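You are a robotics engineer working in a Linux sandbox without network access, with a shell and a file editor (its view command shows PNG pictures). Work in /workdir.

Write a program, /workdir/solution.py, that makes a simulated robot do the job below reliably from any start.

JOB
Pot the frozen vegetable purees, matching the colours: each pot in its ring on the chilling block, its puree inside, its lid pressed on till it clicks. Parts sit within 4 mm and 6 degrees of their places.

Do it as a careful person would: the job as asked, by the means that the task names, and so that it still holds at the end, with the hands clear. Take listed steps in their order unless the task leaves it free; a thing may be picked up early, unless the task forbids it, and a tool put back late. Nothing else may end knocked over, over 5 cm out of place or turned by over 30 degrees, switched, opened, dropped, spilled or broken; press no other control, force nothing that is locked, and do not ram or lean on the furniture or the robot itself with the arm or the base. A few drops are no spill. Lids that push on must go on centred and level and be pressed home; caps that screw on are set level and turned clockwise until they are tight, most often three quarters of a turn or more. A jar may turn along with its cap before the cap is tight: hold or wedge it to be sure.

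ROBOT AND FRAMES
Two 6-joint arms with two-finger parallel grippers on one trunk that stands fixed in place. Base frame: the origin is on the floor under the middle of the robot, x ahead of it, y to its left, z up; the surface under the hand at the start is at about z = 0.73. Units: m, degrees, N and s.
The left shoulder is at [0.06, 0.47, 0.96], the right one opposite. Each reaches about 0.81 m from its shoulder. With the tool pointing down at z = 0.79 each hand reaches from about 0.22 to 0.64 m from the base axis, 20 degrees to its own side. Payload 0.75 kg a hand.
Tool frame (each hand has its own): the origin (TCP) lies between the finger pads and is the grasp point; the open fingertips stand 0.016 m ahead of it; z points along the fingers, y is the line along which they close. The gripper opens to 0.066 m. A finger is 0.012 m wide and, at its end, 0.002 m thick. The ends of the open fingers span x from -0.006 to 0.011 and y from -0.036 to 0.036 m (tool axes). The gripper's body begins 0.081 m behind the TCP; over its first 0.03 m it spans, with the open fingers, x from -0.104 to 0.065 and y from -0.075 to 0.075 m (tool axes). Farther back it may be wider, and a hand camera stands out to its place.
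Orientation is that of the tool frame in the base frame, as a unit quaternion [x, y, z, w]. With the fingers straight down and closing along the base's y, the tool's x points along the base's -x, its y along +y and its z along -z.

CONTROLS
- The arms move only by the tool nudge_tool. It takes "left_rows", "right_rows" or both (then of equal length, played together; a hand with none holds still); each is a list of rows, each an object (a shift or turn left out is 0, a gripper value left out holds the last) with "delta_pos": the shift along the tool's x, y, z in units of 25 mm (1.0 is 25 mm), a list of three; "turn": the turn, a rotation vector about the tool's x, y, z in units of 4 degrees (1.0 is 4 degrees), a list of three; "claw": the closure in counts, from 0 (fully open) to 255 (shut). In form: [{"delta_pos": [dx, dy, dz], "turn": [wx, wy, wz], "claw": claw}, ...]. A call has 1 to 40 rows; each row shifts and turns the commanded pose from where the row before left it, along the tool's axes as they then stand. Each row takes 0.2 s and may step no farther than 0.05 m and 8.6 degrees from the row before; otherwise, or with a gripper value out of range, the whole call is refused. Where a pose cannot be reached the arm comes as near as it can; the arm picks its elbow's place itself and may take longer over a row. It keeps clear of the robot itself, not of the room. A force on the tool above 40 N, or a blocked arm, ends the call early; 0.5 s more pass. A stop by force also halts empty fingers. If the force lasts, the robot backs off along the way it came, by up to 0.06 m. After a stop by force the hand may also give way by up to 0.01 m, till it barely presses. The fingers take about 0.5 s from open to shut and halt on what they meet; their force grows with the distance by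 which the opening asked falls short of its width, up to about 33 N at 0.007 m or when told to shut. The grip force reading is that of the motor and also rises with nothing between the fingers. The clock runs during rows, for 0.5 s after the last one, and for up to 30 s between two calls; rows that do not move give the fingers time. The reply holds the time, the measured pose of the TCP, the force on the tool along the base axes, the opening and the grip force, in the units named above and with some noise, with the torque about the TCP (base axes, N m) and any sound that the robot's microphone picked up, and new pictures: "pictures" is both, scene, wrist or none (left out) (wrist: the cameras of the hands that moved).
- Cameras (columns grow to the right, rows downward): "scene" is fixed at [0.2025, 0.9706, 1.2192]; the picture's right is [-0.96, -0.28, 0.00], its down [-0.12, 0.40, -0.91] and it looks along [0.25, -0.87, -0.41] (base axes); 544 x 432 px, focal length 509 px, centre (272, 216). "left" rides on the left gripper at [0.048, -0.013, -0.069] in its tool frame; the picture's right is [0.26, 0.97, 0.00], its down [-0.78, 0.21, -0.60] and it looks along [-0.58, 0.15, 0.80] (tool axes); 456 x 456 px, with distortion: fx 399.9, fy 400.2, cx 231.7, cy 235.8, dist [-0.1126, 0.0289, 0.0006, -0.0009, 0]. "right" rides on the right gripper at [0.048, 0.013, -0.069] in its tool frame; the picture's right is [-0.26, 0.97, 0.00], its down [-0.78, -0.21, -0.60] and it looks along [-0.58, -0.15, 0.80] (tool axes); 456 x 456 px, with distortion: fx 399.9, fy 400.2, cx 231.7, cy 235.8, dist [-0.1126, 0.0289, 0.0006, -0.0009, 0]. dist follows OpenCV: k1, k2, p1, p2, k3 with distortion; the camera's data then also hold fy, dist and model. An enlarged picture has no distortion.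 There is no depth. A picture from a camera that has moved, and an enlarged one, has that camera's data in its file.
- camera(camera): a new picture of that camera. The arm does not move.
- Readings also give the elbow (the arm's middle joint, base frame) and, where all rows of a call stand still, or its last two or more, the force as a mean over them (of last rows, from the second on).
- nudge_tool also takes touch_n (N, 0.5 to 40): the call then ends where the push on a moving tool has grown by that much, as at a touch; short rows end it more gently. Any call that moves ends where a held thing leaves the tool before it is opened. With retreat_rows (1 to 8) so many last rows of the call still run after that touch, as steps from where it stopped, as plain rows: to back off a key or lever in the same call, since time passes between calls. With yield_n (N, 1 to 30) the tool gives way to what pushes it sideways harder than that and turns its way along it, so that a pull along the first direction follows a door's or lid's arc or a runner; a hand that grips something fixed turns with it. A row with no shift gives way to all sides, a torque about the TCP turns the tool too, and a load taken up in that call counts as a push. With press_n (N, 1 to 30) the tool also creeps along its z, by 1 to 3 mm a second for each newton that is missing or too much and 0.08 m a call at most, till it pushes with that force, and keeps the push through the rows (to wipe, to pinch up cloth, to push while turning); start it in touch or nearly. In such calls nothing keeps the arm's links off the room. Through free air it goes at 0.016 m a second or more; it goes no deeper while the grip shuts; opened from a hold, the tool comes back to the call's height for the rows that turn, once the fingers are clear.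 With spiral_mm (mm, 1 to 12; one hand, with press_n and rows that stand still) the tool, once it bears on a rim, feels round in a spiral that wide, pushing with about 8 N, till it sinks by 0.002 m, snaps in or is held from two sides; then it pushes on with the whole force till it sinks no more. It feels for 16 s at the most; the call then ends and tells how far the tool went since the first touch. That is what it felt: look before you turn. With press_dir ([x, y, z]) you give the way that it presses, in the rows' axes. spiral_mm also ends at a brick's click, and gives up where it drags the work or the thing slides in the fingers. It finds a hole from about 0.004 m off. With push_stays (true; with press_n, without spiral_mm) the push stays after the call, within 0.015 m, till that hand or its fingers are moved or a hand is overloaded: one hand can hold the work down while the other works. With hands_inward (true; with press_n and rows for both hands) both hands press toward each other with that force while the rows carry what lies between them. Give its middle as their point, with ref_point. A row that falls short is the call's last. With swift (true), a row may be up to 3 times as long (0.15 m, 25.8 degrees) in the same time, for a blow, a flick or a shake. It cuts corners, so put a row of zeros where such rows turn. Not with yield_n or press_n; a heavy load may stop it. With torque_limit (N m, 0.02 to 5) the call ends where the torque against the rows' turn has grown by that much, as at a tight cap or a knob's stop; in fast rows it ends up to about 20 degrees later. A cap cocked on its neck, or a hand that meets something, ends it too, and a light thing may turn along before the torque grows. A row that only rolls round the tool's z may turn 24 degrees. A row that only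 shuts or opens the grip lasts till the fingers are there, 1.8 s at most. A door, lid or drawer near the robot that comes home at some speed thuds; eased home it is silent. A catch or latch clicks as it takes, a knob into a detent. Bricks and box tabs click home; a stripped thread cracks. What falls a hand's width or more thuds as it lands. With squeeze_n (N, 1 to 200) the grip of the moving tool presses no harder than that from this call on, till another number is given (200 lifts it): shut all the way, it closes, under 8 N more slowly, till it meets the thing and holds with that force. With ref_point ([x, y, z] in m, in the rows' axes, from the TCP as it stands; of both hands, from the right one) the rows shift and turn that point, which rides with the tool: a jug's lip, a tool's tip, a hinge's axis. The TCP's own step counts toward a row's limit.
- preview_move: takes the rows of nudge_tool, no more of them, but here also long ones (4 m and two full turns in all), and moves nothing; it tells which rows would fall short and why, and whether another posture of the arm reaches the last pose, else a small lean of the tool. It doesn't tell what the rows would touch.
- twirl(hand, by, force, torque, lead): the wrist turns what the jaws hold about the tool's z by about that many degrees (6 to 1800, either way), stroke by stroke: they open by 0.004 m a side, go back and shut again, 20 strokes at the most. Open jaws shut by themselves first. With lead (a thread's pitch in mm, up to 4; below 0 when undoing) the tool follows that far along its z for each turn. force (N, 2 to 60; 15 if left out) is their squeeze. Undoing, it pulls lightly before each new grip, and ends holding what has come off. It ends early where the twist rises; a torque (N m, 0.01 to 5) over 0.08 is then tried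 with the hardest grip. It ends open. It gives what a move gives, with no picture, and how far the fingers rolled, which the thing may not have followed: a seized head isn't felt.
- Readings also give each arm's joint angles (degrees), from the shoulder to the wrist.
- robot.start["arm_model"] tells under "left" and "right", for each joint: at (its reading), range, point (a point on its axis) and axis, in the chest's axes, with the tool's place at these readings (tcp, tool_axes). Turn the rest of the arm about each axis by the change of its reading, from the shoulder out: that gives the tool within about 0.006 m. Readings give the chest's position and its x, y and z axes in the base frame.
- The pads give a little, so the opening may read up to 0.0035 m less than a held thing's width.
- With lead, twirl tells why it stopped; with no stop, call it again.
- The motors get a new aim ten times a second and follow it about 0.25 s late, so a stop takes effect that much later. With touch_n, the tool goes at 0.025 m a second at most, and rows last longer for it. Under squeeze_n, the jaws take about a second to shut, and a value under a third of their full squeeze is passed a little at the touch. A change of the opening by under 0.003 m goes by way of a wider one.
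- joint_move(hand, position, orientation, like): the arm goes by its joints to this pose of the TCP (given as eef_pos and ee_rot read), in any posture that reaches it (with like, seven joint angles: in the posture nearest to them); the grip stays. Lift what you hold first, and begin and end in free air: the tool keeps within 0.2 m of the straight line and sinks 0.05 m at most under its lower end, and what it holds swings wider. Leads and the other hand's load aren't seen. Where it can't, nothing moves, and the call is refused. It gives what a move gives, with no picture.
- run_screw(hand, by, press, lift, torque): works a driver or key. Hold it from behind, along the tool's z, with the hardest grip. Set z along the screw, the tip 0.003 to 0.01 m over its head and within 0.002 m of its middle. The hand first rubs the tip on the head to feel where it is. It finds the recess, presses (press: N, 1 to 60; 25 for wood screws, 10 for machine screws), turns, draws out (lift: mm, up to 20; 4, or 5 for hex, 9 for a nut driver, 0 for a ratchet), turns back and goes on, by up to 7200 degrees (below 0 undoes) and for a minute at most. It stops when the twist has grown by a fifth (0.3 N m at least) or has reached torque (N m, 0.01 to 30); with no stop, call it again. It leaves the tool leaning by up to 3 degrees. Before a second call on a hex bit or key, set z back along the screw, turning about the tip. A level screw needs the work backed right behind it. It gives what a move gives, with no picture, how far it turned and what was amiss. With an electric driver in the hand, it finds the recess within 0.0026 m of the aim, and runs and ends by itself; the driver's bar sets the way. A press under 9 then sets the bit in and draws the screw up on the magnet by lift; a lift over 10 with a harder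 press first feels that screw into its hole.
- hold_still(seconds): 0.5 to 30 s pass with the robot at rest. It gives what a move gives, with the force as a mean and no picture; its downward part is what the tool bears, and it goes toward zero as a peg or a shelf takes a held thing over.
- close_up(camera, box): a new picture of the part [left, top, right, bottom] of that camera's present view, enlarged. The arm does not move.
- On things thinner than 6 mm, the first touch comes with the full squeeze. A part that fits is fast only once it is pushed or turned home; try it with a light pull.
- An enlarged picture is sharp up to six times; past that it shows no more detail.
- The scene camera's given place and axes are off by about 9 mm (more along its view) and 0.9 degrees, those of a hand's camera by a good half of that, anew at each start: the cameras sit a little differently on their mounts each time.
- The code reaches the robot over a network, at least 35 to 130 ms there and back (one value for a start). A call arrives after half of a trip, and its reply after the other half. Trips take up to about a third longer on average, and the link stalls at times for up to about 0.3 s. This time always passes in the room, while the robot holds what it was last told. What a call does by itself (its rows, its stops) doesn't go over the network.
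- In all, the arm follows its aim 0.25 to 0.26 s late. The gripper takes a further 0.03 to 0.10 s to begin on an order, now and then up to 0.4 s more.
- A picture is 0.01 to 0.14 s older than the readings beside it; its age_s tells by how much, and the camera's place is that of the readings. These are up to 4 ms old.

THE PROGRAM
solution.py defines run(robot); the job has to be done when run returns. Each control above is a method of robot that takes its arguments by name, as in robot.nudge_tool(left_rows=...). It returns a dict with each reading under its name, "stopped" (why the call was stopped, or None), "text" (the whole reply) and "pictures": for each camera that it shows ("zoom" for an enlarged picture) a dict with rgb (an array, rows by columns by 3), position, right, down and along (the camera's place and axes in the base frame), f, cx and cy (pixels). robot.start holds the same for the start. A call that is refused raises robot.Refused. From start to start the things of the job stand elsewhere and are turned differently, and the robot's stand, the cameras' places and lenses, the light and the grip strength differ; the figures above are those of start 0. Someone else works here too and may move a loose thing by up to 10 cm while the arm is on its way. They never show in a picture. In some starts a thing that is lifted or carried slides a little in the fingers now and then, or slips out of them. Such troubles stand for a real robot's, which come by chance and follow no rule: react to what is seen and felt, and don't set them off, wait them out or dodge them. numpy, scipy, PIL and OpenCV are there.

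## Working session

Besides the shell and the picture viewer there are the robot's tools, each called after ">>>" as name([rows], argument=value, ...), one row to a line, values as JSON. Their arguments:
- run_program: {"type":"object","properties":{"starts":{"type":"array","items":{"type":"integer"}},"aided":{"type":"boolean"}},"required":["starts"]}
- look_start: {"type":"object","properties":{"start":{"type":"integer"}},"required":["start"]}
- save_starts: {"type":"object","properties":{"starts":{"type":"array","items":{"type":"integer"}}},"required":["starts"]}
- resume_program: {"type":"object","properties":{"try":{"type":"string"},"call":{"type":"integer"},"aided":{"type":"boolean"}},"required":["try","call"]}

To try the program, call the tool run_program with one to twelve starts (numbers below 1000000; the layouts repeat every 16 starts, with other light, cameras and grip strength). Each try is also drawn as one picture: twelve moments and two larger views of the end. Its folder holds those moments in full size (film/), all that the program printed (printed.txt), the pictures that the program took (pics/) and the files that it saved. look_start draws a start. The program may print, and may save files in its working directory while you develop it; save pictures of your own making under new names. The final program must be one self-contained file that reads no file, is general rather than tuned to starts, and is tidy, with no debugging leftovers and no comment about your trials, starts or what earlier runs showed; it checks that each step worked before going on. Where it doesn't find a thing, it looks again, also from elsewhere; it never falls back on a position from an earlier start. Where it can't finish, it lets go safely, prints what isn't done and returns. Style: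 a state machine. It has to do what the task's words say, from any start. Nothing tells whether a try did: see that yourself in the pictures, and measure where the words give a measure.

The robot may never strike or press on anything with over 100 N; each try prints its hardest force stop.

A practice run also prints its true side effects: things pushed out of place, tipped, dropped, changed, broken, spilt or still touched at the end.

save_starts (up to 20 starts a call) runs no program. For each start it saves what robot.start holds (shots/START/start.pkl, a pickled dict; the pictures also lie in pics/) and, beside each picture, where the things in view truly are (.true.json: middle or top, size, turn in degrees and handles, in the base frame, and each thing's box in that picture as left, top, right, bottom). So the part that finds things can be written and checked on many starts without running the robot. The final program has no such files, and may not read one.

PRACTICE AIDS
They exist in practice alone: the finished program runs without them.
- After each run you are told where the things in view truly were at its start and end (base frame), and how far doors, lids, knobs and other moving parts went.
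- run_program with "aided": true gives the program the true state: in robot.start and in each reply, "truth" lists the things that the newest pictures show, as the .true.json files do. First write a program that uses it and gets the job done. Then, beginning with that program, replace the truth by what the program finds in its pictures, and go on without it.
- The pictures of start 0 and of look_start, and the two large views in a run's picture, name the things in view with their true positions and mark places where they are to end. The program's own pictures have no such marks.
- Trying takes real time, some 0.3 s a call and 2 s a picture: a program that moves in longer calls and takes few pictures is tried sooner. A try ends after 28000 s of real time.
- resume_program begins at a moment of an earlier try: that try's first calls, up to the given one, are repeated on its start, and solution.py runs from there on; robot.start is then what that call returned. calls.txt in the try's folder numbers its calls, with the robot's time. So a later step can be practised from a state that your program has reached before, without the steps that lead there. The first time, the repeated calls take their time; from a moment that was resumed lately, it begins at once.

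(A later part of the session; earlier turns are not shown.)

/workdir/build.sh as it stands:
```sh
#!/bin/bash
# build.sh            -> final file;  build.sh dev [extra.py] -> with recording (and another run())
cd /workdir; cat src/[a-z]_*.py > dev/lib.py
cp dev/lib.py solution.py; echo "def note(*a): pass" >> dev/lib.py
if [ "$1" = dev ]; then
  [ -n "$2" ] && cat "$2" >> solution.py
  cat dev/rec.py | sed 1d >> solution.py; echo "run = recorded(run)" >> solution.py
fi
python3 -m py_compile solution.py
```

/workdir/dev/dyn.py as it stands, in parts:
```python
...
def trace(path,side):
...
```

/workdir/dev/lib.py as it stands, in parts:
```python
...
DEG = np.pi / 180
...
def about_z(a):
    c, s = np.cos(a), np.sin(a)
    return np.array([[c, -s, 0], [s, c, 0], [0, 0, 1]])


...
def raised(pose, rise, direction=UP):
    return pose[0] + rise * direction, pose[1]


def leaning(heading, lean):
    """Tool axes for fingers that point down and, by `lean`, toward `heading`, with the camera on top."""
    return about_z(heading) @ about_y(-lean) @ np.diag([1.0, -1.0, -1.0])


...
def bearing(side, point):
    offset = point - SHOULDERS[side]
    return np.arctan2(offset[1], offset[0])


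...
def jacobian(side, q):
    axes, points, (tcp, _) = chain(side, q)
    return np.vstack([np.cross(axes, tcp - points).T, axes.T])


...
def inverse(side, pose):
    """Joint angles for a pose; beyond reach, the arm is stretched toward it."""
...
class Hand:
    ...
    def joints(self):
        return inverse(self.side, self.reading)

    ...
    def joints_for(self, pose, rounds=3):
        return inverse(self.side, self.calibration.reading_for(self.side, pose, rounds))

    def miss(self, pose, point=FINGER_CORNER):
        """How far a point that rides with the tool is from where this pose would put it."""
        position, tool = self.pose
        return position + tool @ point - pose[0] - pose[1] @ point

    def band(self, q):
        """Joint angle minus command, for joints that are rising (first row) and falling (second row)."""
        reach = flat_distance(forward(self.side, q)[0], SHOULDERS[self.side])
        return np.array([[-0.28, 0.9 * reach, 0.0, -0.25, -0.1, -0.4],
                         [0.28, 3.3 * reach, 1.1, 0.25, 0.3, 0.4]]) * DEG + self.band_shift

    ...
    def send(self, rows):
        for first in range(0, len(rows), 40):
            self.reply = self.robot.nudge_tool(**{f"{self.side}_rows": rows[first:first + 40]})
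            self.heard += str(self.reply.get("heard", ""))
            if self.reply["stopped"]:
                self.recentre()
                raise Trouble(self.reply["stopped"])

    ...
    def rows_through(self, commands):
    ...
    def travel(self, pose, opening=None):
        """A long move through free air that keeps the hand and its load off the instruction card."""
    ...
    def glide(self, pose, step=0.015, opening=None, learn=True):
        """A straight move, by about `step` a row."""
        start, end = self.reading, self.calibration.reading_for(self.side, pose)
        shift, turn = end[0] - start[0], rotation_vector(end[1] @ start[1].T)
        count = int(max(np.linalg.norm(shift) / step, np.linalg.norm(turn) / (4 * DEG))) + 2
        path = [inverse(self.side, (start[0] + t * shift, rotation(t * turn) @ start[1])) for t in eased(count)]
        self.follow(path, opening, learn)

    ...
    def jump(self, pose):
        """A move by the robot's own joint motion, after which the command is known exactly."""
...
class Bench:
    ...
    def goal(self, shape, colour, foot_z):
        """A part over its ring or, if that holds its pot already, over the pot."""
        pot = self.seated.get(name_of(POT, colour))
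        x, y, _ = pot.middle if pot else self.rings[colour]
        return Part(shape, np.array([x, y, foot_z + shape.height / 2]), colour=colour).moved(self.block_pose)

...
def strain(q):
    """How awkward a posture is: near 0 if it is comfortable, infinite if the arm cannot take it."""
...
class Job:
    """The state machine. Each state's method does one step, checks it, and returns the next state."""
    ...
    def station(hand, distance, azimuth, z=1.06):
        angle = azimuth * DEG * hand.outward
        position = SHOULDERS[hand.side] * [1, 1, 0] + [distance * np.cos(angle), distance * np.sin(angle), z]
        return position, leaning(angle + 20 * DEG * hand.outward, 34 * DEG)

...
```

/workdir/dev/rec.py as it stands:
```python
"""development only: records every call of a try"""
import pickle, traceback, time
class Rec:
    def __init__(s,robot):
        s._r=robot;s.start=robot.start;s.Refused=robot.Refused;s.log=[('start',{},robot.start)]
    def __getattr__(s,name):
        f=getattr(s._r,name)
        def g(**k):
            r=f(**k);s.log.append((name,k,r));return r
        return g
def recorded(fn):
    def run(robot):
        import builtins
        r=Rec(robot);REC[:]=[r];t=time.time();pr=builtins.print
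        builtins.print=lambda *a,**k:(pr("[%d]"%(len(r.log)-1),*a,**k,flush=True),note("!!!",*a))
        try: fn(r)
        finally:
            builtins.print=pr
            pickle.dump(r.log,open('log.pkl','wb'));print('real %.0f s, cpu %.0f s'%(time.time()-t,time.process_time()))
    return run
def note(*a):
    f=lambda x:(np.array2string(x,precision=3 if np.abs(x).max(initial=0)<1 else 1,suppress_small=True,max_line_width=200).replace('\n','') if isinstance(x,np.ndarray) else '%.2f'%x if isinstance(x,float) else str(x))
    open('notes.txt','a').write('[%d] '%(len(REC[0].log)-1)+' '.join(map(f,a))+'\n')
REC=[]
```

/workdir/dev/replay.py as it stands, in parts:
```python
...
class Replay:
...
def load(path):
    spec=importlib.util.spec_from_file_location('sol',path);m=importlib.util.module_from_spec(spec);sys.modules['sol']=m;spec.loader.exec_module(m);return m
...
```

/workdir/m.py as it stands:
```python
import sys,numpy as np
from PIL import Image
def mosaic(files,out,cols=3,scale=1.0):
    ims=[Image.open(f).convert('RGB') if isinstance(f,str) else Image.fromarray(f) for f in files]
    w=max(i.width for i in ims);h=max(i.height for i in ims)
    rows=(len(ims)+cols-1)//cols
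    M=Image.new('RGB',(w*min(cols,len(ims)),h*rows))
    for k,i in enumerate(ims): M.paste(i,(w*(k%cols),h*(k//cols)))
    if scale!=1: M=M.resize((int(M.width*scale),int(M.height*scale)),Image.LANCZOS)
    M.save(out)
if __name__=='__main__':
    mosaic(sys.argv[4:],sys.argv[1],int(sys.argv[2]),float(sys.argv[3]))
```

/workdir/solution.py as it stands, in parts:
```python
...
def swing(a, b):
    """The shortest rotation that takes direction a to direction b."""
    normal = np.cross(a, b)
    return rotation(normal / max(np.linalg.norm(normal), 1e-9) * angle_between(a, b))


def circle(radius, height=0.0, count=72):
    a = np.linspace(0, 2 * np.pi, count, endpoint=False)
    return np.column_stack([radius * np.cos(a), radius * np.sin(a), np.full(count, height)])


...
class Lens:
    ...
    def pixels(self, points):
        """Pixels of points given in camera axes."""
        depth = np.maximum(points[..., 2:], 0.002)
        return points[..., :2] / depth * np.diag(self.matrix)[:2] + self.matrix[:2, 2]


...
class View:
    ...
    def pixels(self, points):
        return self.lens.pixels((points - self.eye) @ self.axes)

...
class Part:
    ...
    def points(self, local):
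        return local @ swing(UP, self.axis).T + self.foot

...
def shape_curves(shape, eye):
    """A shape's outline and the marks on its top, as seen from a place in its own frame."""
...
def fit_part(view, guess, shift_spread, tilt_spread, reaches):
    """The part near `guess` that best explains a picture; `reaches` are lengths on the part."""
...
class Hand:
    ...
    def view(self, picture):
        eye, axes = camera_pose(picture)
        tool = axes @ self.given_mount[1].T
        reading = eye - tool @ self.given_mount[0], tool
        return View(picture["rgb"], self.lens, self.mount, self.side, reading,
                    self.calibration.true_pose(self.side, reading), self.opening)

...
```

```bash
cd /workdir && cat > dev/x_roll.py <<'E'

def run(robot):
    job=Job(robot);h=job.hands[1];out=[]
    for x in job.hands: x.jump(job.station(x,.34,10))
    rng=np.random.default_rng(int(robot.start['right_eef_pos'][0]*1e4))
    def p1(pose): h.glide(pose,.012)
    def p2(pose):
        q=h.joints;goal=h.joints_for(pose);cmd=inverse('right',h.command);b=h.band(goal);J=jacobian('right',q)
        new=goal-b.mean(0)
        new[0]=goal[0]-b[0 if goal[0]>q[0] else 1,0] if abs(goal[0]-q[0])>.03*DEG else cmd[0]
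        new[1]=goal[1]-b[0,1] if goal[1]>q[1]-.3*DEG else goal[1]-b[1,1]
        h.send(h.rows_through([new])+[{}])
    def p3(pose):
        e=-h.miss(pose);h.send(h.rows_through([inverse('right',(h.command[0]+e*[.7,.7,.5],h.command[1]))])+[{}])
    def p4(pose):   # wrist and waist only, height by the shoulder
        e=-h.miss(pose);q=h.joints;J=jacobian('right',q)[:3][:,[0,1,4]];d=np.linalg.solve(J,e);cmd=inverse('right',h.command);b=h.band(q)
        if abs(d[0])>.025*DEG: cmd[0]=q[0]+d[0]-b[0 if d[0]>0 else 1,0]
        if abs(e[2])>.002: cmd[1]=q[1]+.7*d[1]-b[0 if d[1]>0 else 1,1]
        cmd[4]+=.8*d[2]
        h.send(h.rows_through([cmd])+[{}])
    def p5(pose):   # same, elbow re-centred each time
        e=-h.miss(pose);q=h.joints;J=jacobian('right',q)[:3][:,[0,1,4]];d=np.linalg.solve(J,e);cmd=inverse('right',h.command);b=h.band(q)
        cmd[2:]=(q-b.mean(0))[2:]
        if abs(d[0])>.025*DEG: cmd[0]=q[0]+d[0]-b[0 if d[0]>0 else 1,0]
        if abs(e[2])>.002: cmd[1]=q[1]+.7*d[1]-b[0 if d[1]>0 else 1,1]
        else: cmd[1]=q[1]-b[:,1].mean()
        if abs(d[2])>.1*DEG: cmd[4]=q[4]+d[2]-b[0 if d[2]>0 else 1,4]
        h.send(h.rows_through([cmd])+[{}])
    for rep in range(7):
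        for k,p in enumerate((p1,p2,p3,p4,p5)):
            target=np.array([rng.uniform(.47,.58),rng.uniform(-.1,.06),.85]);pose=target,leaning(bearing('right',target)+20*DEG*rng.choice([-1,1]),rng.uniform(26,40)*DEG)
            if strain(inverse('right',pose))>20: target[0]-=.05
            h.travel(raised(pose,.025));h.glide(raised(pose,.007));h.glide(pose,.012)
            E=[about_z(h.joints[0]).T@h.miss(pose)]
            for i in range(7): p(pose);E.append(about_z(h.joints[0]).T@h.miss(pose))
            out.append((k,np.array(E)*1000))
    pickle.dump(out,open('roll.pkl','wb'))
E
./build.sh dev dev/x_roll.py
```

```text
(no output)
```

>>> run_program(starts=[4,8])

```text
start 4: the program ran to its end; ended at 665 s after 370 calls; force stops 0; side effects: none; picture: runs/013_start4/film.png
truly, at the start (base frame, m): chilling block middle [0.546, -0.009, 0.74], turned -96.0 degrees; orange freezer pot middle [0.713, 0.427, 0.752], turned -134.0 degrees; frozen carrot puree middle [0.44, -0.246, 0.754], turned 107.0 degrees; green freezer pot middle [0.608, 0.334, 0.761], turned -23.0 degrees; frozen pea puree middle [0.362, -0.128, 0.745], turned -83.0 degrees; red freezer pot middle [0.301, 0.38, 0.752], turned 88.0 degrees; frozen tomato puree middle [0.566, 0.515, 0.745], turned 140.0 degrees; yellow freezer pot middle [0.474, 0.254, 0.761], turned 76.0 degrees; frozen pumpkin puree middle [0.491, 0.334, 0.754], turned 70.0 degrees; white freezer pot middle [0.352, 0.298, 0.757], turned -39.0 degrees; frozen potato puree middle [0.408, -0.489, 0.745], turned -62.0 degrees; purple freezer pot middle [0.453, 0.419, 0.761], turned 79.0 degrees; frozen beetroot puree middle [0.37, -0.012, 0.745], turned -87.0 degrees; orange pot lid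 middle [0.621, -0.515, 0.738], turned 81.0 degrees; green pot lid middle [0.337, -0.252, 0.738], turned 45.0 degrees; red pot lid middle [0.621, -0.248, 0.747], turned -61.0 degrees
truly, at the end (base frame, m): chilling block middle [0.546, -0.009, 0.74], turned -96.0 degrees; orange freezer pot middle [0.713, 0.427, 0.752], turned -134.0 degrees; frozen carrot puree middle [0.44, -0.246, 0.754], turned 107.0 degrees; green freezer pot middle [0.608, 0.334, 0.761], turned -23.0 degrees; frozen pea puree middle [0.362, -0.128, 0.745], turned -83.0 degrees; red freezer pot middle [0.301, 0.38, 0.752], turned 88.0 degrees; frozen tomato puree middle [0.566, 0.515, 0.745], turned 140.0 degrees; yellow freezer pot middle [0.474, 0.254, 0.761], turned 76.0 degrees; frozen pumpkin puree middle [0.491, 0.334, 0.754], turned 70.0 degrees; white freezer pot middle [0.352, 0.298, 0.757], turned -39.0 degrees; frozen potato puree middle [0.408, -0.489, 0.745], turned -62.0 degrees; purple freezer pot middle [0.453, 0.419, 0.761], turned 79.0 degrees; frozen beetroot puree middle [0.37, -0.012, 0.745], turned -87.0 degrees; orange pot lid middle [0.621, -0.515, 0.738], turned 81.0 degrees; green pot lid middle [0.337, -0.252, 0.738], turned 45.0 degrees; red pot lid middle [0.621, -0.248, 0.747], turned -61.0 degrees
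real 277 s, cpu 3 s

start 8: the program ran to its end; ended at 731 s after 376 calls; force stops 0; side effects: none; picture: runs/013_start8/film.png
truly, at the start (base frame, m): chilling block middle [0.448, -0.003, 0.74], turned 99.0 degrees; orange freezer pot middle [0.376, 0.389, 0.758], turned 96.0 degrees; frozen carrot puree middle [0.647, -0.374, 0.754], turned -7.0 degrees; green freezer pot middle [0.693, 0.361, 0.756], turned 158.0 degrees; frozen pea puree middle [0.45, -0.332, 0.754], turned 21.0 degrees; red freezer pot middle [0.421, 0.507, 0.752], turned -140.0 degrees; frozen tomato puree middle [0.319, 0.224, 0.745], turned -73.0 degrees; yellow freezer pot middle [0.775, 0.436, 0.752], turned -67.0 degrees; frozen pumpkin puree middle [0.601, 0.519, 0.745], turned 92.0 degrees; white freezer pot middle [0.523, 0.509, 0.752], turned -9.0 degrees; frozen potato puree middle [0.29, -0.154, 0.745], turned -156.0 degrees; purple freezer pot middle [0.518, 0.41, 0.761], turned 109.0 degrees; frozen beetroot puree middle [0.61, 0.287, 0.754], turned 29.0 degrees; orange pot lid middle [0.547, -0.354, 0.747], turned 81.0 degrees; green pot lid middle [0.612, -0.024, 0.738], turned 58.0 degrees; red pot lid middle [0.612, 0.111, 0.738], turned -107.0 degrees
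truly, at the end (base frame, m): chilling block middle [0.448, -0.003, 0.74], turned 99.0 degrees; orange freezer pot middle [0.376, 0.389, 0.758], turned 96.0 degrees; green freezer pot middle [0.693, 0.361, 0.756], turned 158.0 degrees; red freezer pot middle [0.421, 0.507, 0.752], turned -140.0 degrees; frozen tomato puree middle [0.319, 0.224, 0.745], turned -73.0 degrees; yellow freezer pot middle [0.775, 0.436, 0.752], turned -67.0 degrees; frozen pumpkin puree middle [0.601, 0.519, 0.745], turned 92.0 degrees; white freezer pot middle [0.523, 0.509, 0.752], turned -9.0 degrees; frozen potato puree middle [0.29, -0.154, 0.745], turned -156.0 degrees; purple freezer pot middle [0.518, 0.41, 0.761], turned 109.0 degrees; frozen beetroot puree middle [0.61, 0.287, 0.754], turned 29.0 degrees; green pot lid middle [0.612, -0.024, 0.738], turned 58.0 degrees; red pot lid middle [0.612, 0.111, 0.738], turned -107.0 degrees; white pot lid middle [0.37, -0.402, 0.743], turned 6.0 degrees; leaflet middle [0.794, 0.014, 0.863], turned -89.0 degrees; beech board middle [0.53, 0.305, 0.734], turned -90.0 degrees
real 302 s, cpu 4 s
```

```bash
cd /workdir && cat > dev/t_roll.py <<'E'
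import pickle,glob,numpy as np,sys
np.set_printoptions(precision=2,suppress=True,linewidth=200)
O=[o for f in glob.glob(f'/workdir/runs/{sys.argv[1]}_*/roll.pkl') for o in pickle.load(open(f,'rb'))]
print('first',np.array([e[0] for k,e in O]).mean(0),np.array([e[0] for k,e in O]).std(0))
for p in sorted({k for k,e in O}):
    E=np.array([e for k,e in O if k==p]);R=E[:,1:].reshape(-1,3);lat=np.hypot(E[...,0],E[...,1]);ok=(lat<.8)&(np.abs(E[...,2])<2)
    bad=~ok[:,:-1]
    print(p,'mean',R.mean(0),'sd',R.std(0),'max',np.abs(R).max(0),'hit after miss %.2f'%ok[:,1:][bad].mean(),'lat only %.2f'%(lat[:,1:]<.8)[lat[:,:-1]>=.8].mean(),'never',(~ok.any(1)).sum(),'of',len(E))
E
python3 dev/t_roll.py 013; python3 - <<'E'
import json,glob
for k in range(16):
    seen={}
    for f in glob.glob(f'/workdir/shots/{k}/pics/*.true.json'):
        j=json.load(open(f))
        for t in (j if isinstance(j,list) else j.get('things',[])):
            if not any(w in t['name'] for w in ('pot','puree')): seen[t['name']]=(t['centre'][:2],t['size'][:2],t['yaw'])
    print(k,{n:v for n,v in seen.items() if 'block' not in n})
E
```

```text
first [-0.6   0.07 -0.54] [2.48 0.81 3.69]
0 mean [-0.18 -0.11 -0.15] sd [1.73 0.64 2.03] max [4.97 1.67 5.78] hit after miss 0.19 lat only 0.20 never 2 of 14
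1 mean [-0.68 -0.46 -1.72] sd [1.58 0.79 1.85] max [4.03 2.53 5.02] hit after miss 0.05 lat only 0.09 never 8 of 14
2 mean [-0.43  0.08 -1.47] sd [1.12 0.88 2.03] max [5.24 2.44 7.88] hit after miss 0.14 lat only 0.17 never 6 of 14
3 mean [-0.25  0.16 -1.  ] sd [1.08 0.75 3.41] max [ 6.03  3.05 26.94] hit after miss 0.27 lat only 0.34 never 2 of 14
4 mean [-0.37 -0.   -0.23] sd [1.58 0.62 3.05] max [ 5.37  2.06 16.68] hit after miss 0.22 lat only 0.24 never 4 of 14
0 {}
1 {}
2 {}
3 {}
4 {}
5 {}
6 {}
7 {}
8 {}
9 {}
10 {}
11 {}
12 {}
13 {}
14 {}
15 {}
```

```bash
cd /workdir && python3 - <<'E'
import sys;sys.path.insert(0,'/workdir/dev')
from off import *
from dyn import trace
T=trace('/workdir/runs/012_start4/log.pkl','right')
A=[];B=[]
for i,qs,q,r in T:
    j=np.array(r['right_joint angles'])[[0,1,3,4,5,6]]*DEG
    tau=jacobian('right',j).T@np.r_[r['right_force'],r['right_wrist_torque']]
    if 20<=i<=67: print(i,'lag',(j-qs[-1])/DEG,'tau',tau,'t',r['time'])
    if i>5: A.append((j-qs[-1])/DEG);B.append(tau)
A=np.array(A);B=np.array(B)
for k in range(6): print(k+1,np.corrcoef(A[:,k],B[:,k])[0,1].round(2),np.polyfit(B[:,k],A[:,k],1), (A[:,k]-np.polyval(np.polyfit(B[:,k],A[:,k],1),B[:,k])).std().round(2))
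E
```

```text
20 lag [-0.19  0.91  0.13 -0.15  0.36 -0.03] tau [ 0.14 -0.71 -0.22  0.03  0.12  0.03] t 39.9
21 lag [-0.19  1.01  0.13 -0.15  0.36 -0.03] tau [-0.18 -0.49  0.11 -0.04  0.34  0.01] t 41.7
22 lag [-0.19  0.81  0.13 -0.15  0.26 -0.03] tau [-0.01 -0.63  0.18  0.    0.49  0.04] t 42.5
23 lag [-0.19  0.61  0.53 -0.15 -0.24 -0.03] tau [-0.27 -0.66 -0.71 -0.04 -0.36  0.05] t 43.4
24 lag [-0.19  0.71  0.53  0.15  0.16 -0.13] tau [ 0.3   0.4   1.58  0.02  1.3  -0.01] t 44.1
25 lag [-0.19  0.61  0.53 -0.15  0.06 -0.13] tau [-0.37 -0.53  0.2  -0.11  0.45 -0.06] t 45.0
26 lag [-0.19  0.71  0.53 -0.15 -0.14 -0.13] tau [-0.68 -0.13  0.82 -0.29  0.86 -0.06] t 45.8
27 lag [-0.19  1.01  0.03 -0.15  0.26 -0.13] tau [-0.06  0.77  1.82 -0.19  1.44 -0.12] t 46.6
28 lag [-0.19  0.91  0.03 -0.15  0.16 -0.13] tau [-0.15 -0.88 -0.92 -0.01 -0.47 -0.01] t 48.0
29 lag [-0.19  0.51  0.93 -0.05 -0.44 -0.13] tau [-0.09 -0.28  0.33 -0.17  0.44 -0.08] t 49.4
30 lag [-0.19  0.71  0.93  0.05 -0.04 -0.13] tau [ 0.67  0.76  2.36  0.05  1.9  -0.02] t 50.8
31 lag [-0.19  0.71  0.63 -0.25 -0.04 -0.13] tau [ 0.18 -0.71  0.7   0.03  0.95 -0.04] t 52.2
32 lag [ 0.37  2.31  0.59 -0.28  0.14 -0.07] tau [ 0.69  1.28  0.86  0.15  0.23 -0.07] t 54.2
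33 lag [ 0.38  1.05 -0.55 -0.26  0.76  0.46] tau [ 0.51 -1.37 -0.84  0.2  -0.17  0.08] t 55.6
34 lag [ 0.38  0.75  0.25 -0.16 -0.04  0.26] tau [-0.15 -1.2  -0.81  0.06 -0.22  0.11] t 56.4
35 lag [ 0.38  0.55  0.45 -0.16 -0.44  0.16] tau [ 0.2  -1.12 -0.71  0.11 -0.12  0.06] t 57.3
36 lag [ 0.38  0.65  0.65 -0.16 -0.14  0.16] tau [-0.13  0.38  0.94  0.03  0.77  0.1 ] t 58.1
37 lag [ 0.38  0.45  0.65 -0.16 -0.54  0.06] tau [ 0.36 -1.14 -0.62  0.13 -0.06  0.04] t 58.9
38 lag [ 0.27  2.78  0.01 -0.06  0.54 -0.34] tau [-0.04  1.78  0.3  -0.06 -0.55 -0.06] t 60.5
39 lag [0.17 0.71 0.07 0.04 0.06 0.02] tau [ 0.43 -1.54 -1.05  0.2  -0.29  0.06] t 62.0
40 lag [ 0.17  0.71  0.07  0.04 -0.09  0.02] tau [ 0.1  -1.33 -1.15  0.13 -0.46  0.08] t 62.8
41 lag [ 0.17  1.11 -0.03 -0.06  0.66  0.02] tau [0.87 1.61 2.79 0.21 1.97 0.05] t 63.6
42 lag [ 0.17  1.21 -0.03 -0.06  0.41  0.02] tau [ 0.42 -0.86 -0.24  0.19  0.18  0.03] t 64.4
43 lag [ 0.17  1.21  0.57 -0.06 -0.34  0.02] tau [ 0.21 -1.12 -1.69  0.19 -1.07  0.07] t 65.2
44 lag [ 0.17  1.21  0.97 -0.06 -0.69  0.02] tau [ 0.27 -0.74 -1.54  0.2  -1.1   0.08] t 66.0
45 lag [ 0.17  1.21  0.97 -0.06 -0.64  0.02] tau [-0.17 -0.58 -1.09 -0.05 -0.8  -0.02] t 67.0
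46 lag [ 0.17  1.21  0.97  0.04 -0.59  0.02] tau [-0.06  0.29 -0.03  0.01 -0.2   0.09] t 67.8
47 lag [ 0.17  1.21  0.97  0.04 -0.24  0.02] tau [0.34 0.88 1.08 0.05 0.62 0.04] t 68.6
48 lag [0.17 1.21 0.97 0.04 0.11 0.02] tau [0.29 1.52 2.14 0.04 1.34 0.03] t 69.4
49 lag [ 0.17  1.21  0.87  0.04 -0.24  0.02] tau [-0.58 -0.45 -0.67 -0.05 -0.41  0.07] t 70.2
50 lag [ 0.17  1.21  0.87  0.04 -0.09  0.02] tau [-0.38  0.12 -0.35 -0.02 -0.35  0.07] t 71.0
51 lag [0.17 1.21 0.97 0.04 0.16 0.02] tau [0.29 1.29 1.81 0.12 1.12 0.11] t 71.8
52 lag [ 0.07  1.21  0.87  0.04 -0.19  0.02] tau [-0.16  0.   -0.09  0.03 -0.07  0.1 ] t 72.6
53 lag [ 0.07  1.21  0.87  0.04 -0.04  0.02] tau [0.42 0.53 1.77 0.14 1.42 0.08] t 73.4
54 lag [ 0.07  1.21  0.72  0.04 -0.04  0.02] tau [0.4  0.9  1.17 0.12 0.77 0.06] t 74.2
55 lag [ 0.07  1.21  0.57  0.04 -0.34  0.02] tau [-0.1  -0.43 -1.16  0.07 -0.87  0.07] t 75.0
56 lag [ 0.07  1.21  0.62  0.04 -0.54  0.02] tau [ 0.37 -0.99 -1.45  0.15 -0.89  0.05] t 75.8
57 lag [ 0.07  1.21  0.27 -0.26  0.36  0.02] tau [ 0.32  1.27  2.41 -0.03  1.7  -0.03] t 76.6
58 lag [ 0.07  1.21 -0.08 -0.36  0.16  0.02] tau [ 0.22 -0.67 -0.84  0.13 -0.47  0.03] t 77.4
59 lag [ 0.07  1.21  0.47 -0.36 -0.24  0.02] tau [ 0.13 -0.83 -1.56  0.13 -1.05  0.  ] t 78.2
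60 lag [ 0.07  1.21  0.32 -0.36 -0.24  0.02] tau [ 0.08 -1.11 -1.12  0.08 -0.52  0.01] t 79.0
61 lag [ 0.07  1.21  0.57 -0.36 -0.24  0.02] tau [ 0.25 -0.08 -0.45  0.1  -0.39  0.03] t 79.8
62 lag [ 0.07  1.21  0.62 -0.36  0.06  0.02] tau [0.35 0.73 2.   0.06 1.54 0.01] t 80.7
63 lag [ 0.07  1.21  0.67 -0.36  0.16  0.02] tau [0.31 1.25 2.27 0.01 1.55 0.  ] t 81.5
64 lag [0.07 1.21 0.62 0.14 0.26 0.02] tau [ 0.1   1.    2.03 -0.04  1.5   0.04] t 82.2
65 lag [ 0.07  1.21  0.57  0.14  0.36 -0.08] tau [0.2  0.58 1.73 0.02 1.36 0.07] t 83.0
66 lag [ 0.07  1.21  0.62  0.14 -0.34 -0.08] tau [ 0.44 -0.48 -1.08  0.22 -0.75  0.07] t 83.8
67 lag [ 0.07  1.21  0.77  0.14 -0.44 -0.08] tau [ 0.07 -0.56 -1.34  0.13 -0.99  0.05] t 84.7
1 0.32 [ 0.23 -0.02] 0.23
2 0.44 [0.16 1.09] 0.28
3 0.09 [0.04 0.63] 0.5
4 0.25 [ 0.36 -0.12] 0.15
5 0.38 [ 0.19 -0.11] 0.38
6 0.51 [ 1.13 -0.06] 0.09
```

```bash
cd /workdir && python3 - <<'E'
import pickle,glob,numpy as np
np.set_printoptions(precision=1,suppress=True,linewidth=200)
O=[o for f in sorted(glob.glob(f'/workdir/runs/013_*/roll.pkl')) for o in pickle.load(open(f,'rb'))]
for p in (3,2,0):
  print('policy',p)
  for k,e in O:
    if k==p: print(' | '.join('%4.1f %4.1f %4.1f'%tuple(x) for x in e))
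E
```

```text
policy 3
 0.3  0.9  1.2 |  0.1  0.7  0.2 | -0.1  0.3 -0.3 | -0.1  0.1 -0.5 | -0.2 -0.5 -0.7 | -0.7 -0.7 -1.5 |  0.7 -0.4 -1.2 | -1.4  0.6 -3.9
-1.0  0.4 -0.7 | -0.4 -0.0 -2.2 | -1.2  0.7 -2.6 | -0.1 -0.9 -2.0 |  0.2 -0.2 -0.3 |  0.1 -0.1 -0.1 |  0.1  0.0  0.1 |  0.0  0.2  0.1
-0.2  1.8  1.6 | -1.3  1.5 -2.2 | -0.5  1.8 -1.8 | -0.5  1.8 -1.5 | -0.3  1.9 -1.1 |  0.6  3.0 -0.3 | -0.6  1.3 -0.6 | -0.7  0.8 -0.5
 0.2 -0.4  1.9 | -0.6  0.3 -0.0 | -0.8  1.7 -0.3 | -1.0 -0.5 -0.8 |  0.0 -0.2 -0.6 |  0.0 -0.1 -0.7 |  0.4  0.3 -0.4 |  0.3  0.5 -1.2
-1.0  0.9 -0.9 | -1.0  0.7 -0.9 |  1.6  0.2  0.7 |  0.3 -0.3 -0.2 |  0.2 -0.4 -0.5 |  0.8 -0.5 -0.3 | -0.2  0.0 -0.7 | -0.4  0.1 -0.9
-2.5 -0.8  0.7 | -1.4 -0.6 -0.5 |  0.7 -0.4  0.0 |  0.6 -0.3 -0.2 | -2.6 -0.3 -5.5 |  0.6 -0.3 -2.2 | -1.7  0.1 -2.8 |  0.4 -0.0 -0.8
-2.0  0.4  3.0 | -2.8  0.4 -11.9 | -0.1  0.3 -0.5 |  0.4  0.3  0.2 |  1.3  0.1  2.6 |  1.0 -0.6 -4.5 |  0.7 -0.6  5.7 | -6.0 -0.0 -26.9
 0.5  0.1  0.7 | -1.9 -0.7 -3.1 | -0.3 -1.2 -2.2 | -0.3 -1.2 -2.0 | -0.1 -0.4 -1.9 |  0.1 -0.4 -1.6 |  0.1 -0.3 -1.5 | -0.2 -0.2 -1.4
-0.1  0.0  0.9 | -0.2 -0.1  0.6 | -0.2 -0.6 -2.1 | -0.6  1.4  0.8 |  0.7  0.2  1.4 | -1.5  0.7  0.4 | -0.1  0.6  1.3 |  1.2 -0.6  2.3
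 1.2  1.4 -0.1 | -1.4  0.9 -2.3 |  0.1  0.8 -0.9 |  0.2  0.7 -0.7 |  0.2  0.6 -0.5 | -1.4  0.5 -1.2 | -1.4  0.5 -1.0 |  1.4  1.4  0.5
 2.3 -0.2  1.2 | -0.0  0.7 -1.4 | -0.9  0.5 -2.1 | -1.0  1.3  1.0 | -0.8 -0.3  0.9 | -0.2  0.9  1.5 |  1.5  0.4  2.6 |  0.3  1.0  1.4
 0.5 -0.3 -1.7 | -0.8 -0.1 -5.0 | -2.5 -0.0 -5.1 | -0.4 -0.7 -0.2 |  1.1 -0.6  3.2 |  0.6 -0.8  0.4 |  1.0 -0.4  0.4 |  0.1 -1.6  0.1
 3.3 -0.5  4.1 |  0.7 -0.4  1.4 |  0.6 -0.6  1.1 |  0.8  0.1  0.5 | -1.6  0.6 -0.8 | -0.6 -0.1 -1.1 | -0.6 -0.2 -1.1 | -0.5 -0.2 -1.1
 1.4  0.8  0.5 | -0.3  0.8 -5.6 | -0.8  0.4 -0.0 |  2.0  0.7  4.4 | -1.2 -0.2 -1.2 |  1.1 -0.1 -3.4 | -1.0 -0.3  0.7 | -0.0  0.2  2.9
policy 2
-0.8  0.8 -4.2 | -1.0  0.3 -2.2 | -0.5  0.5  0.2 | -0.4  0.7  0.5 |  1.5 -0.2  6.4 |  0.5 -0.6 -0.0 |  0.6 -0.5  0.2 | -1.0 -0.2 -3.1
-1.4 -0.1 -1.0 | -1.5  0.0 -1.2 | -2.1  0.3 -4.6 | -1.3  0.7 -3.0 | -0.7  1.0 -1.8 |  0.3  1.2 -1.2 |  0.4  1.3 -1.1 |  0.2  1.3 -1.2
 0.5  1.1 -0.3 |  0.1  1.2 -1.7 | -0.7  1.8 -2.2 | -0.8  2.0 -2.4 | -1.5  2.1 -2.9 | -1.0  1.9 -1.9 | -0.9  0.6 -1.3 |  1.0  0.5  1.3
-1.4 -0.1 -2.1 | -2.2 -0.3 -3.6 | -1.1 -1.2 -3.6 | -1.0 -1.9 -3.1 | -0.9 -2.2 -3.1 |  0.3 -2.4 -2.0 | -0.0 -1.4 -2.0 |  0.6 -0.8 -1.1
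-5.0  0.2 -4.6 | -5.2  0.2 -7.9 | -0.9  0.2 -3.7 | -0.1  0.2 -2.5 | -0.4  0.5 -2.1 |  0.9  0.6  0.5 |  1.1  0.6  0.5 |  1.5  0.6  0.4
-2.3 -0.2 -0.3 | -1.8  0.0 -0.9 | -1.2  0.0 -0.2 | -0.4  0.3  0.2 |  0.2  0.3  0.5 |  0.1  0.3  0.1 |  0.6  0.3 -0.3 |  0.7  0.4 -0.2
-2.8 -0.2 -2.1 | -3.9 -0.1 -5.6 | -2.4 -0.1 -4.1 | -1.0 -0.0 -2.4 |  0.2  0.3 -0.8 |  0.3  0.4 -0.7 |  0.4  0.5 -0.7 |  0.4  0.5 -0.7
 0.8 -1.0  2.8 |  0.2 -0.3  0.9 |  0.1 -0.2  0.6 |  0.0 -0.1 -0.6 | -1.5  0.2 -4.4 | -3.2  0.7 -5.3 |  0.2  0.8  1.7 |  0.2  0.5  0.5
-0.3  0.1  0.3 | -0.4  0.3 -0.5 | -0.9  0.4 -2.2 | -1.4  0.4 -2.6 | -1.7  0.5 -3.3 |  0.2  0.5 -0.3 |  0.3  0.5 -0.3 |  0.3  0.5 -0.3
 1.4 -1.0  0.2 |  0.3 -1.0 -1.3 |  0.1 -1.2 -1.6 | -0.7 -1.5 -2.9 | -1.0 -1.8 -3.3 | -2.6 -1.3 -4.0 | -1.3 -0.4 -1.3 |  0.4  0.4  1.3
-2.2  0.7 -2.1 | -1.1  0.8 -1.9 |  0.1  0.9 -0.8 |  0.3  0.7 -1.1 |  0.6 -0.1 -0.4 |  0.8 -0.2 -0.4 |  1.3 -0.2 -0.2 | -0.2 -0.6 -3.3
 0.3 -0.7 -0.1 |  0.2 -0.8 -0.3 |  0.3 -1.0 -1.2 |  0.2 -1.1 -1.5 | -0.4 -1.2 -1.6 | -0.7 -1.2 -1.9 | -1.2 -1.6 -2.8 | -1.2 -1.6 -2.8
 1.3  0.3 -1.0 | -0.9  0.4 -3.8 | -1.3  0.4 -4.1 | -2.0  0.7 -4.6 | -1.8  0.6 -2.9 |  0.3  0.8  1.3 |  0.4  0.8  1.4 |  0.5  0.9  1.4
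 0.1 -0.7 -5.2 | -0.1 -0.3 -5.4 | -1.7 -0.2 -5.4 | -0.1  0.2 -1.0 | -0.1  0.2 -1.1 | -0.1  0.3 -1.1 |  0.6  0.5  1.3 |  0.9  0.5  1.4
policy 0
-1.4 -0.5 -1.7 |  1.4  0.8  2.0 | -0.3 -0.1 -2.0 | -0.3 -0.7 -0.7 |  0.7 -1.1 -0.1 | -1.3 -1.0 -1.2 |  1.2 -0.2  1.9 | -1.0  0.1 -1.1
-0.7 -0.6  1.3 |  2.6 -0.5  3.5 | -1.0 -0.7 -2.2 | -0.2 -0.8  0.1 |  1.6 -0.5  3.1 |  0.0  0.5  1.1 |  0.0  0.7 -0.2 |  4.9  0.2  5.4
 0.8 -0.6  2.2 |  0.2  0.1  1.2 | -0.1  0.8  0.5 | -0.2  0.8  0.2 | -0.8 -0.4 -0.8 | -0.7  0.5 -1.9 | -0.4  0.2 -1.8 | -0.9  0.4 -0.5
-0.0 -1.6  1.7 |  0.2 -1.1  1.0 | -1.3 -1.0 -1.0 |  0.5 -0.7 -0.3 | -0.4 -0.1 -1.3 | -1.1  1.5 -0.2 | -0.2 -1.0 -0.1 |  0.9 -1.7  0.6
-0.1 -0.3  0.3 | -1.0 -0.1 -1.1 | -0.9  0.1 -1.0 | -2.2 -1.1 -3.9 |  2.0 -0.8  3.0 | -2.7  0.4 -3.9 |  2.8  0.5  5.8 |  0.5 -0.8  0.9
-1.2  1.3  1.7 | -1.8 -0.4  0.8 | -4.4  1.4 -5.6 | -0.9  0.9  0.9 | -4.5  0.1 -5.2 | -3.0 -0.6 -3.4 | -0.3  0.1  1.4 | -0.8 -0.0  1.3
-4.0 -0.9 -2.5 | -3.5 -0.5 -2.2 | -3.3 -0.5 -2.6 | -3.3 -0.3 -2.7 | -3.9 -0.6 -3.5 | -4.6 -0.3 -4.0 | -3.9  0.2 -3.6 | -5.0 -1.0 -4.5
 0.8  0.1  1.2 | -0.2  0.0 -0.0 | -0.5  0.0 -0.5 | -0.4 -0.1 -0.8 | -0.1 -0.3 -1.1 |  0.4  1.2  0.2 | -1.3 -0.1 -1.0 |  1.8  0.1  1.8
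-0.6  0.3  0.1 | -0.4 -0.8  0.2 |  1.9 -0.1  1.5 | -0.2 -1.0 -0.4 | -1.2  1.0 -1.3 | -1.8  0.2 -0.7 | -0.4 -0.1  0.1 |  1.5 -0.3  2.2
-0.1 -1.1 -1.1 |  1.4  0.2  1.9 | -0.6  0.5 -1.0 | -0.7 -0.7 -1.5 |  0.0  0.3 -0.4 |  2.4 -0.8  2.9 |  1.7  0.7  2.5 |  0.0 -0.3  0.2
 0.4 -0.4  0.0 |  0.9 -1.0  1.4 |  1.9  1.0  1.2 |  0.3 -1.2  0.9 |  1.5 -0.4  1.2 |  1.2  0.4  1.2 |  1.2  0.4  1.3 |  1.1  0.3  1.3
 0.7  1.3  1.2 | -0.9  1.2 -0.4 |  0.2  0.2  0.9 |  0.9  0.4  1.1 |  0.2  0.0 -1.8 |  0.4  0.3 -0.3 |  0.4  0.6  1.2 |  0.6  0.2  0.8
 2.1 -1.1  1.6 | -1.4  0.1 -2.7 | -0.1  0.3  0.3 |  0.6 -1.2  0.5 |  1.3 -1.1  0.7 |  1.1 -0.8  0.5 |  1.0 -0.6  0.5 |  0.6 -0.3  0.3
 0.4 -0.4 -3.1 | -0.2  0.1 -3.2 | -0.2  0.1 -2.5 |  1.4 -0.3  1.6 |  1.0  0.3  0.7 |  1.4 -0.1  0.2 |  1.2 -0.2  0.6 |  2.0 -0.3  1.3
```

```bash
cd /workdir && cat > dev/t_bad.py <<'E'
from replay import *
import cv2
from m import mosaic
log=pickle.load(open('/workdir/runs/011_start4/log.pkl','rb'));m=load('/workdir/runs/011_start4/solution.py')
r=Replay(log,370);job=m.Job(r);m.note=lambda *a:None;ims=[]
orig=m.find_part
def fp(view,guess,within,may_tip=True):
    s=orig(view,guess,within,may_tip)
    if s is None or s.quality<.68:
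        t=m.fit_part(view,guess,.004,.5*m.DEG,m.FINE_REACHES) if s is None else s
        print(r.i,guess.name,s is None,round(t.quality,2),{k:round(v,2) for k,v in t.fit.support.items()},{k:round(v,2) for k,v in t.fit.seen.items()},'grain',view.grain)
        im=np.clip(view.rgb,0,255).astype(np.uint8).copy();im[view.clear==0]//=2;p=t.part;R=m.swing(m.UP,p.axis)
        for c in m.shape_curves(p.shape,R.T@(view.eye-p.foot)).values():
            for a in view.pixels(p.points(c[0])).round().astype(int): cv2.circle(im,tuple(map(int,a)),1,(255,0,255),-1)
        ims.append(im)
    return s
m.find_part=fp
try: job.run()
except End as e: print(e)
mosaic(ims[:9],'/workdir/v/bad.png',3,.9)
E
cd dev; python3 t_bad.py; python3 - <<'E'
import pickle,glob
for f in sorted(glob.glob('/workdir/runs/008_*/log.pkl'))+['/workdir/runs/011_start4/log.pkl']:
    T={}
    for m,k,r in pickle.load(open(f,'rb')):
        for t in r.get('truth',[]):
            if 'board' in t['name'] or 'leaflet' in t['name']: T.setdefault(t['name'],set()).add((*t['centre'][:2],t['yaw'],*t['size'][:2]))
    print(f[14:24],T)
E
```

```text
98 green pot False 0.64 {'outline': np.float64(0.68), 'mark': np.float64(1.0), 'floor': np.float64(0.83)} {'outline': np.float64(0.83), 'mark': np.float64(0.89), 'floor': np.float64(1.0)} grain 0.5849287509918213
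100 green pot True 0.61 {'outline': np.float64(0.68), 'mark': np.float64(1.0), 'floor': np.float64(0.71)} {'outline': np.float64(0.83), 'mark': np.float64(0.89), 'floor': np.float64(1.0)} grain 0.5378092527389526
green pot, set_down: the part does not show between the fingers
104 green pot False 0.58 {'outline': np.float64(0.63), 'mark': np.float64(1.0), 'floor': np.float64(0.76)} {'outline': np.float64(0.83), 'mark': np.float64(0.89), 'floor': np.float64(1.0)} grain 0.5759905576705933
106 green pot False 0.66 {'outline': np.float64(0.71), 'mark': np.float64(1.0), 'floor': np.float64(0.79)} {'outline': np.float64(0.83), 'mark': np.float64(0.89), 'floor': np.float64(1.0)} grain 0.5430908203125
orange pot, set_down: it does not go down all the way
164 purple pot False 0.65 {'outline': np.float64(0.71), 'mark': np.float64(1.0), 'floor': np.float64(0.77)} {'outline': np.float64(1.0), 'mark': np.float64(1.0), 'floor': np.float64(1.0)} grain 0.6794126629829407
176 white pot False 0.62 {'outline': np.float64(0.63), 'mark': np.float64(0.95), 'floor': np.float64(1.0)} {'outline': np.float64(0.79), 'mark': np.float64(0.89), 'floor': np.float64(1.0)} grain 0.5865306854248047
178 white pot False 0.61 {'outline': np.float64(0.62), 'mark': np.float64(0.98), 'floor': np.float64(0.98)} {'outline': np.float64(0.81), 'mark': np.float64(0.89), 'floor': np.float64(1.0)} grain 0.6133261919021606
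white pot, set_down: it does not go down all the way
184 white pot False 0.66 {'outline': np.float64(0.67), 'mark': np.float64(0.95), 'floor': np.float64(1.0)} {'outline': np.float64(0.79), 'mark': np.float64(0.89), 'floor': np.float64(1.0)} grain 0.5966432690620422
186 white pot False 0.62 {'outline': np.float64(0.63), 'mark': np.float64(0.98), 'floor': np.float64(0.95)} {'outline': np.float64(0.79), 'mark': np.float64(0.89), 'floor': np.float64(1.0)} grain 0.5723124742507935
255 red pot False 0.59 {'outline': np.float64(0.59), 'mark': np.float64(1.0)} {'outline': np.float64(1.0), 'mark': np.float64(1.0)} grain 0.9224148988723755
269 green puree True 0.85 {'outline': np.float64(0.88), 'mark': np.float64(0.87)} {'outline': np.float64(0.71), 'mark': np.float64(0.72)} grain 0.7329863905906677
green puree, set_down: the part does not show between the fingers
white puree, approach: the arm fell short
white puree, approach: the arm fell short
366 white puree False 0.62 {'outline': np.float64(0.67), 'mark': np.float64(0.73)} {'outline': np.float64(0.75), 'mark': np.float64(0.78)} grain 0.5
end at 370
008_start1 {}
008_start2 {}
008_start3 {}
008_start4 {}
008_start5 {}
008_start6 {}
008_start7 {}
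008_start8 {}
011_start4 {}
```

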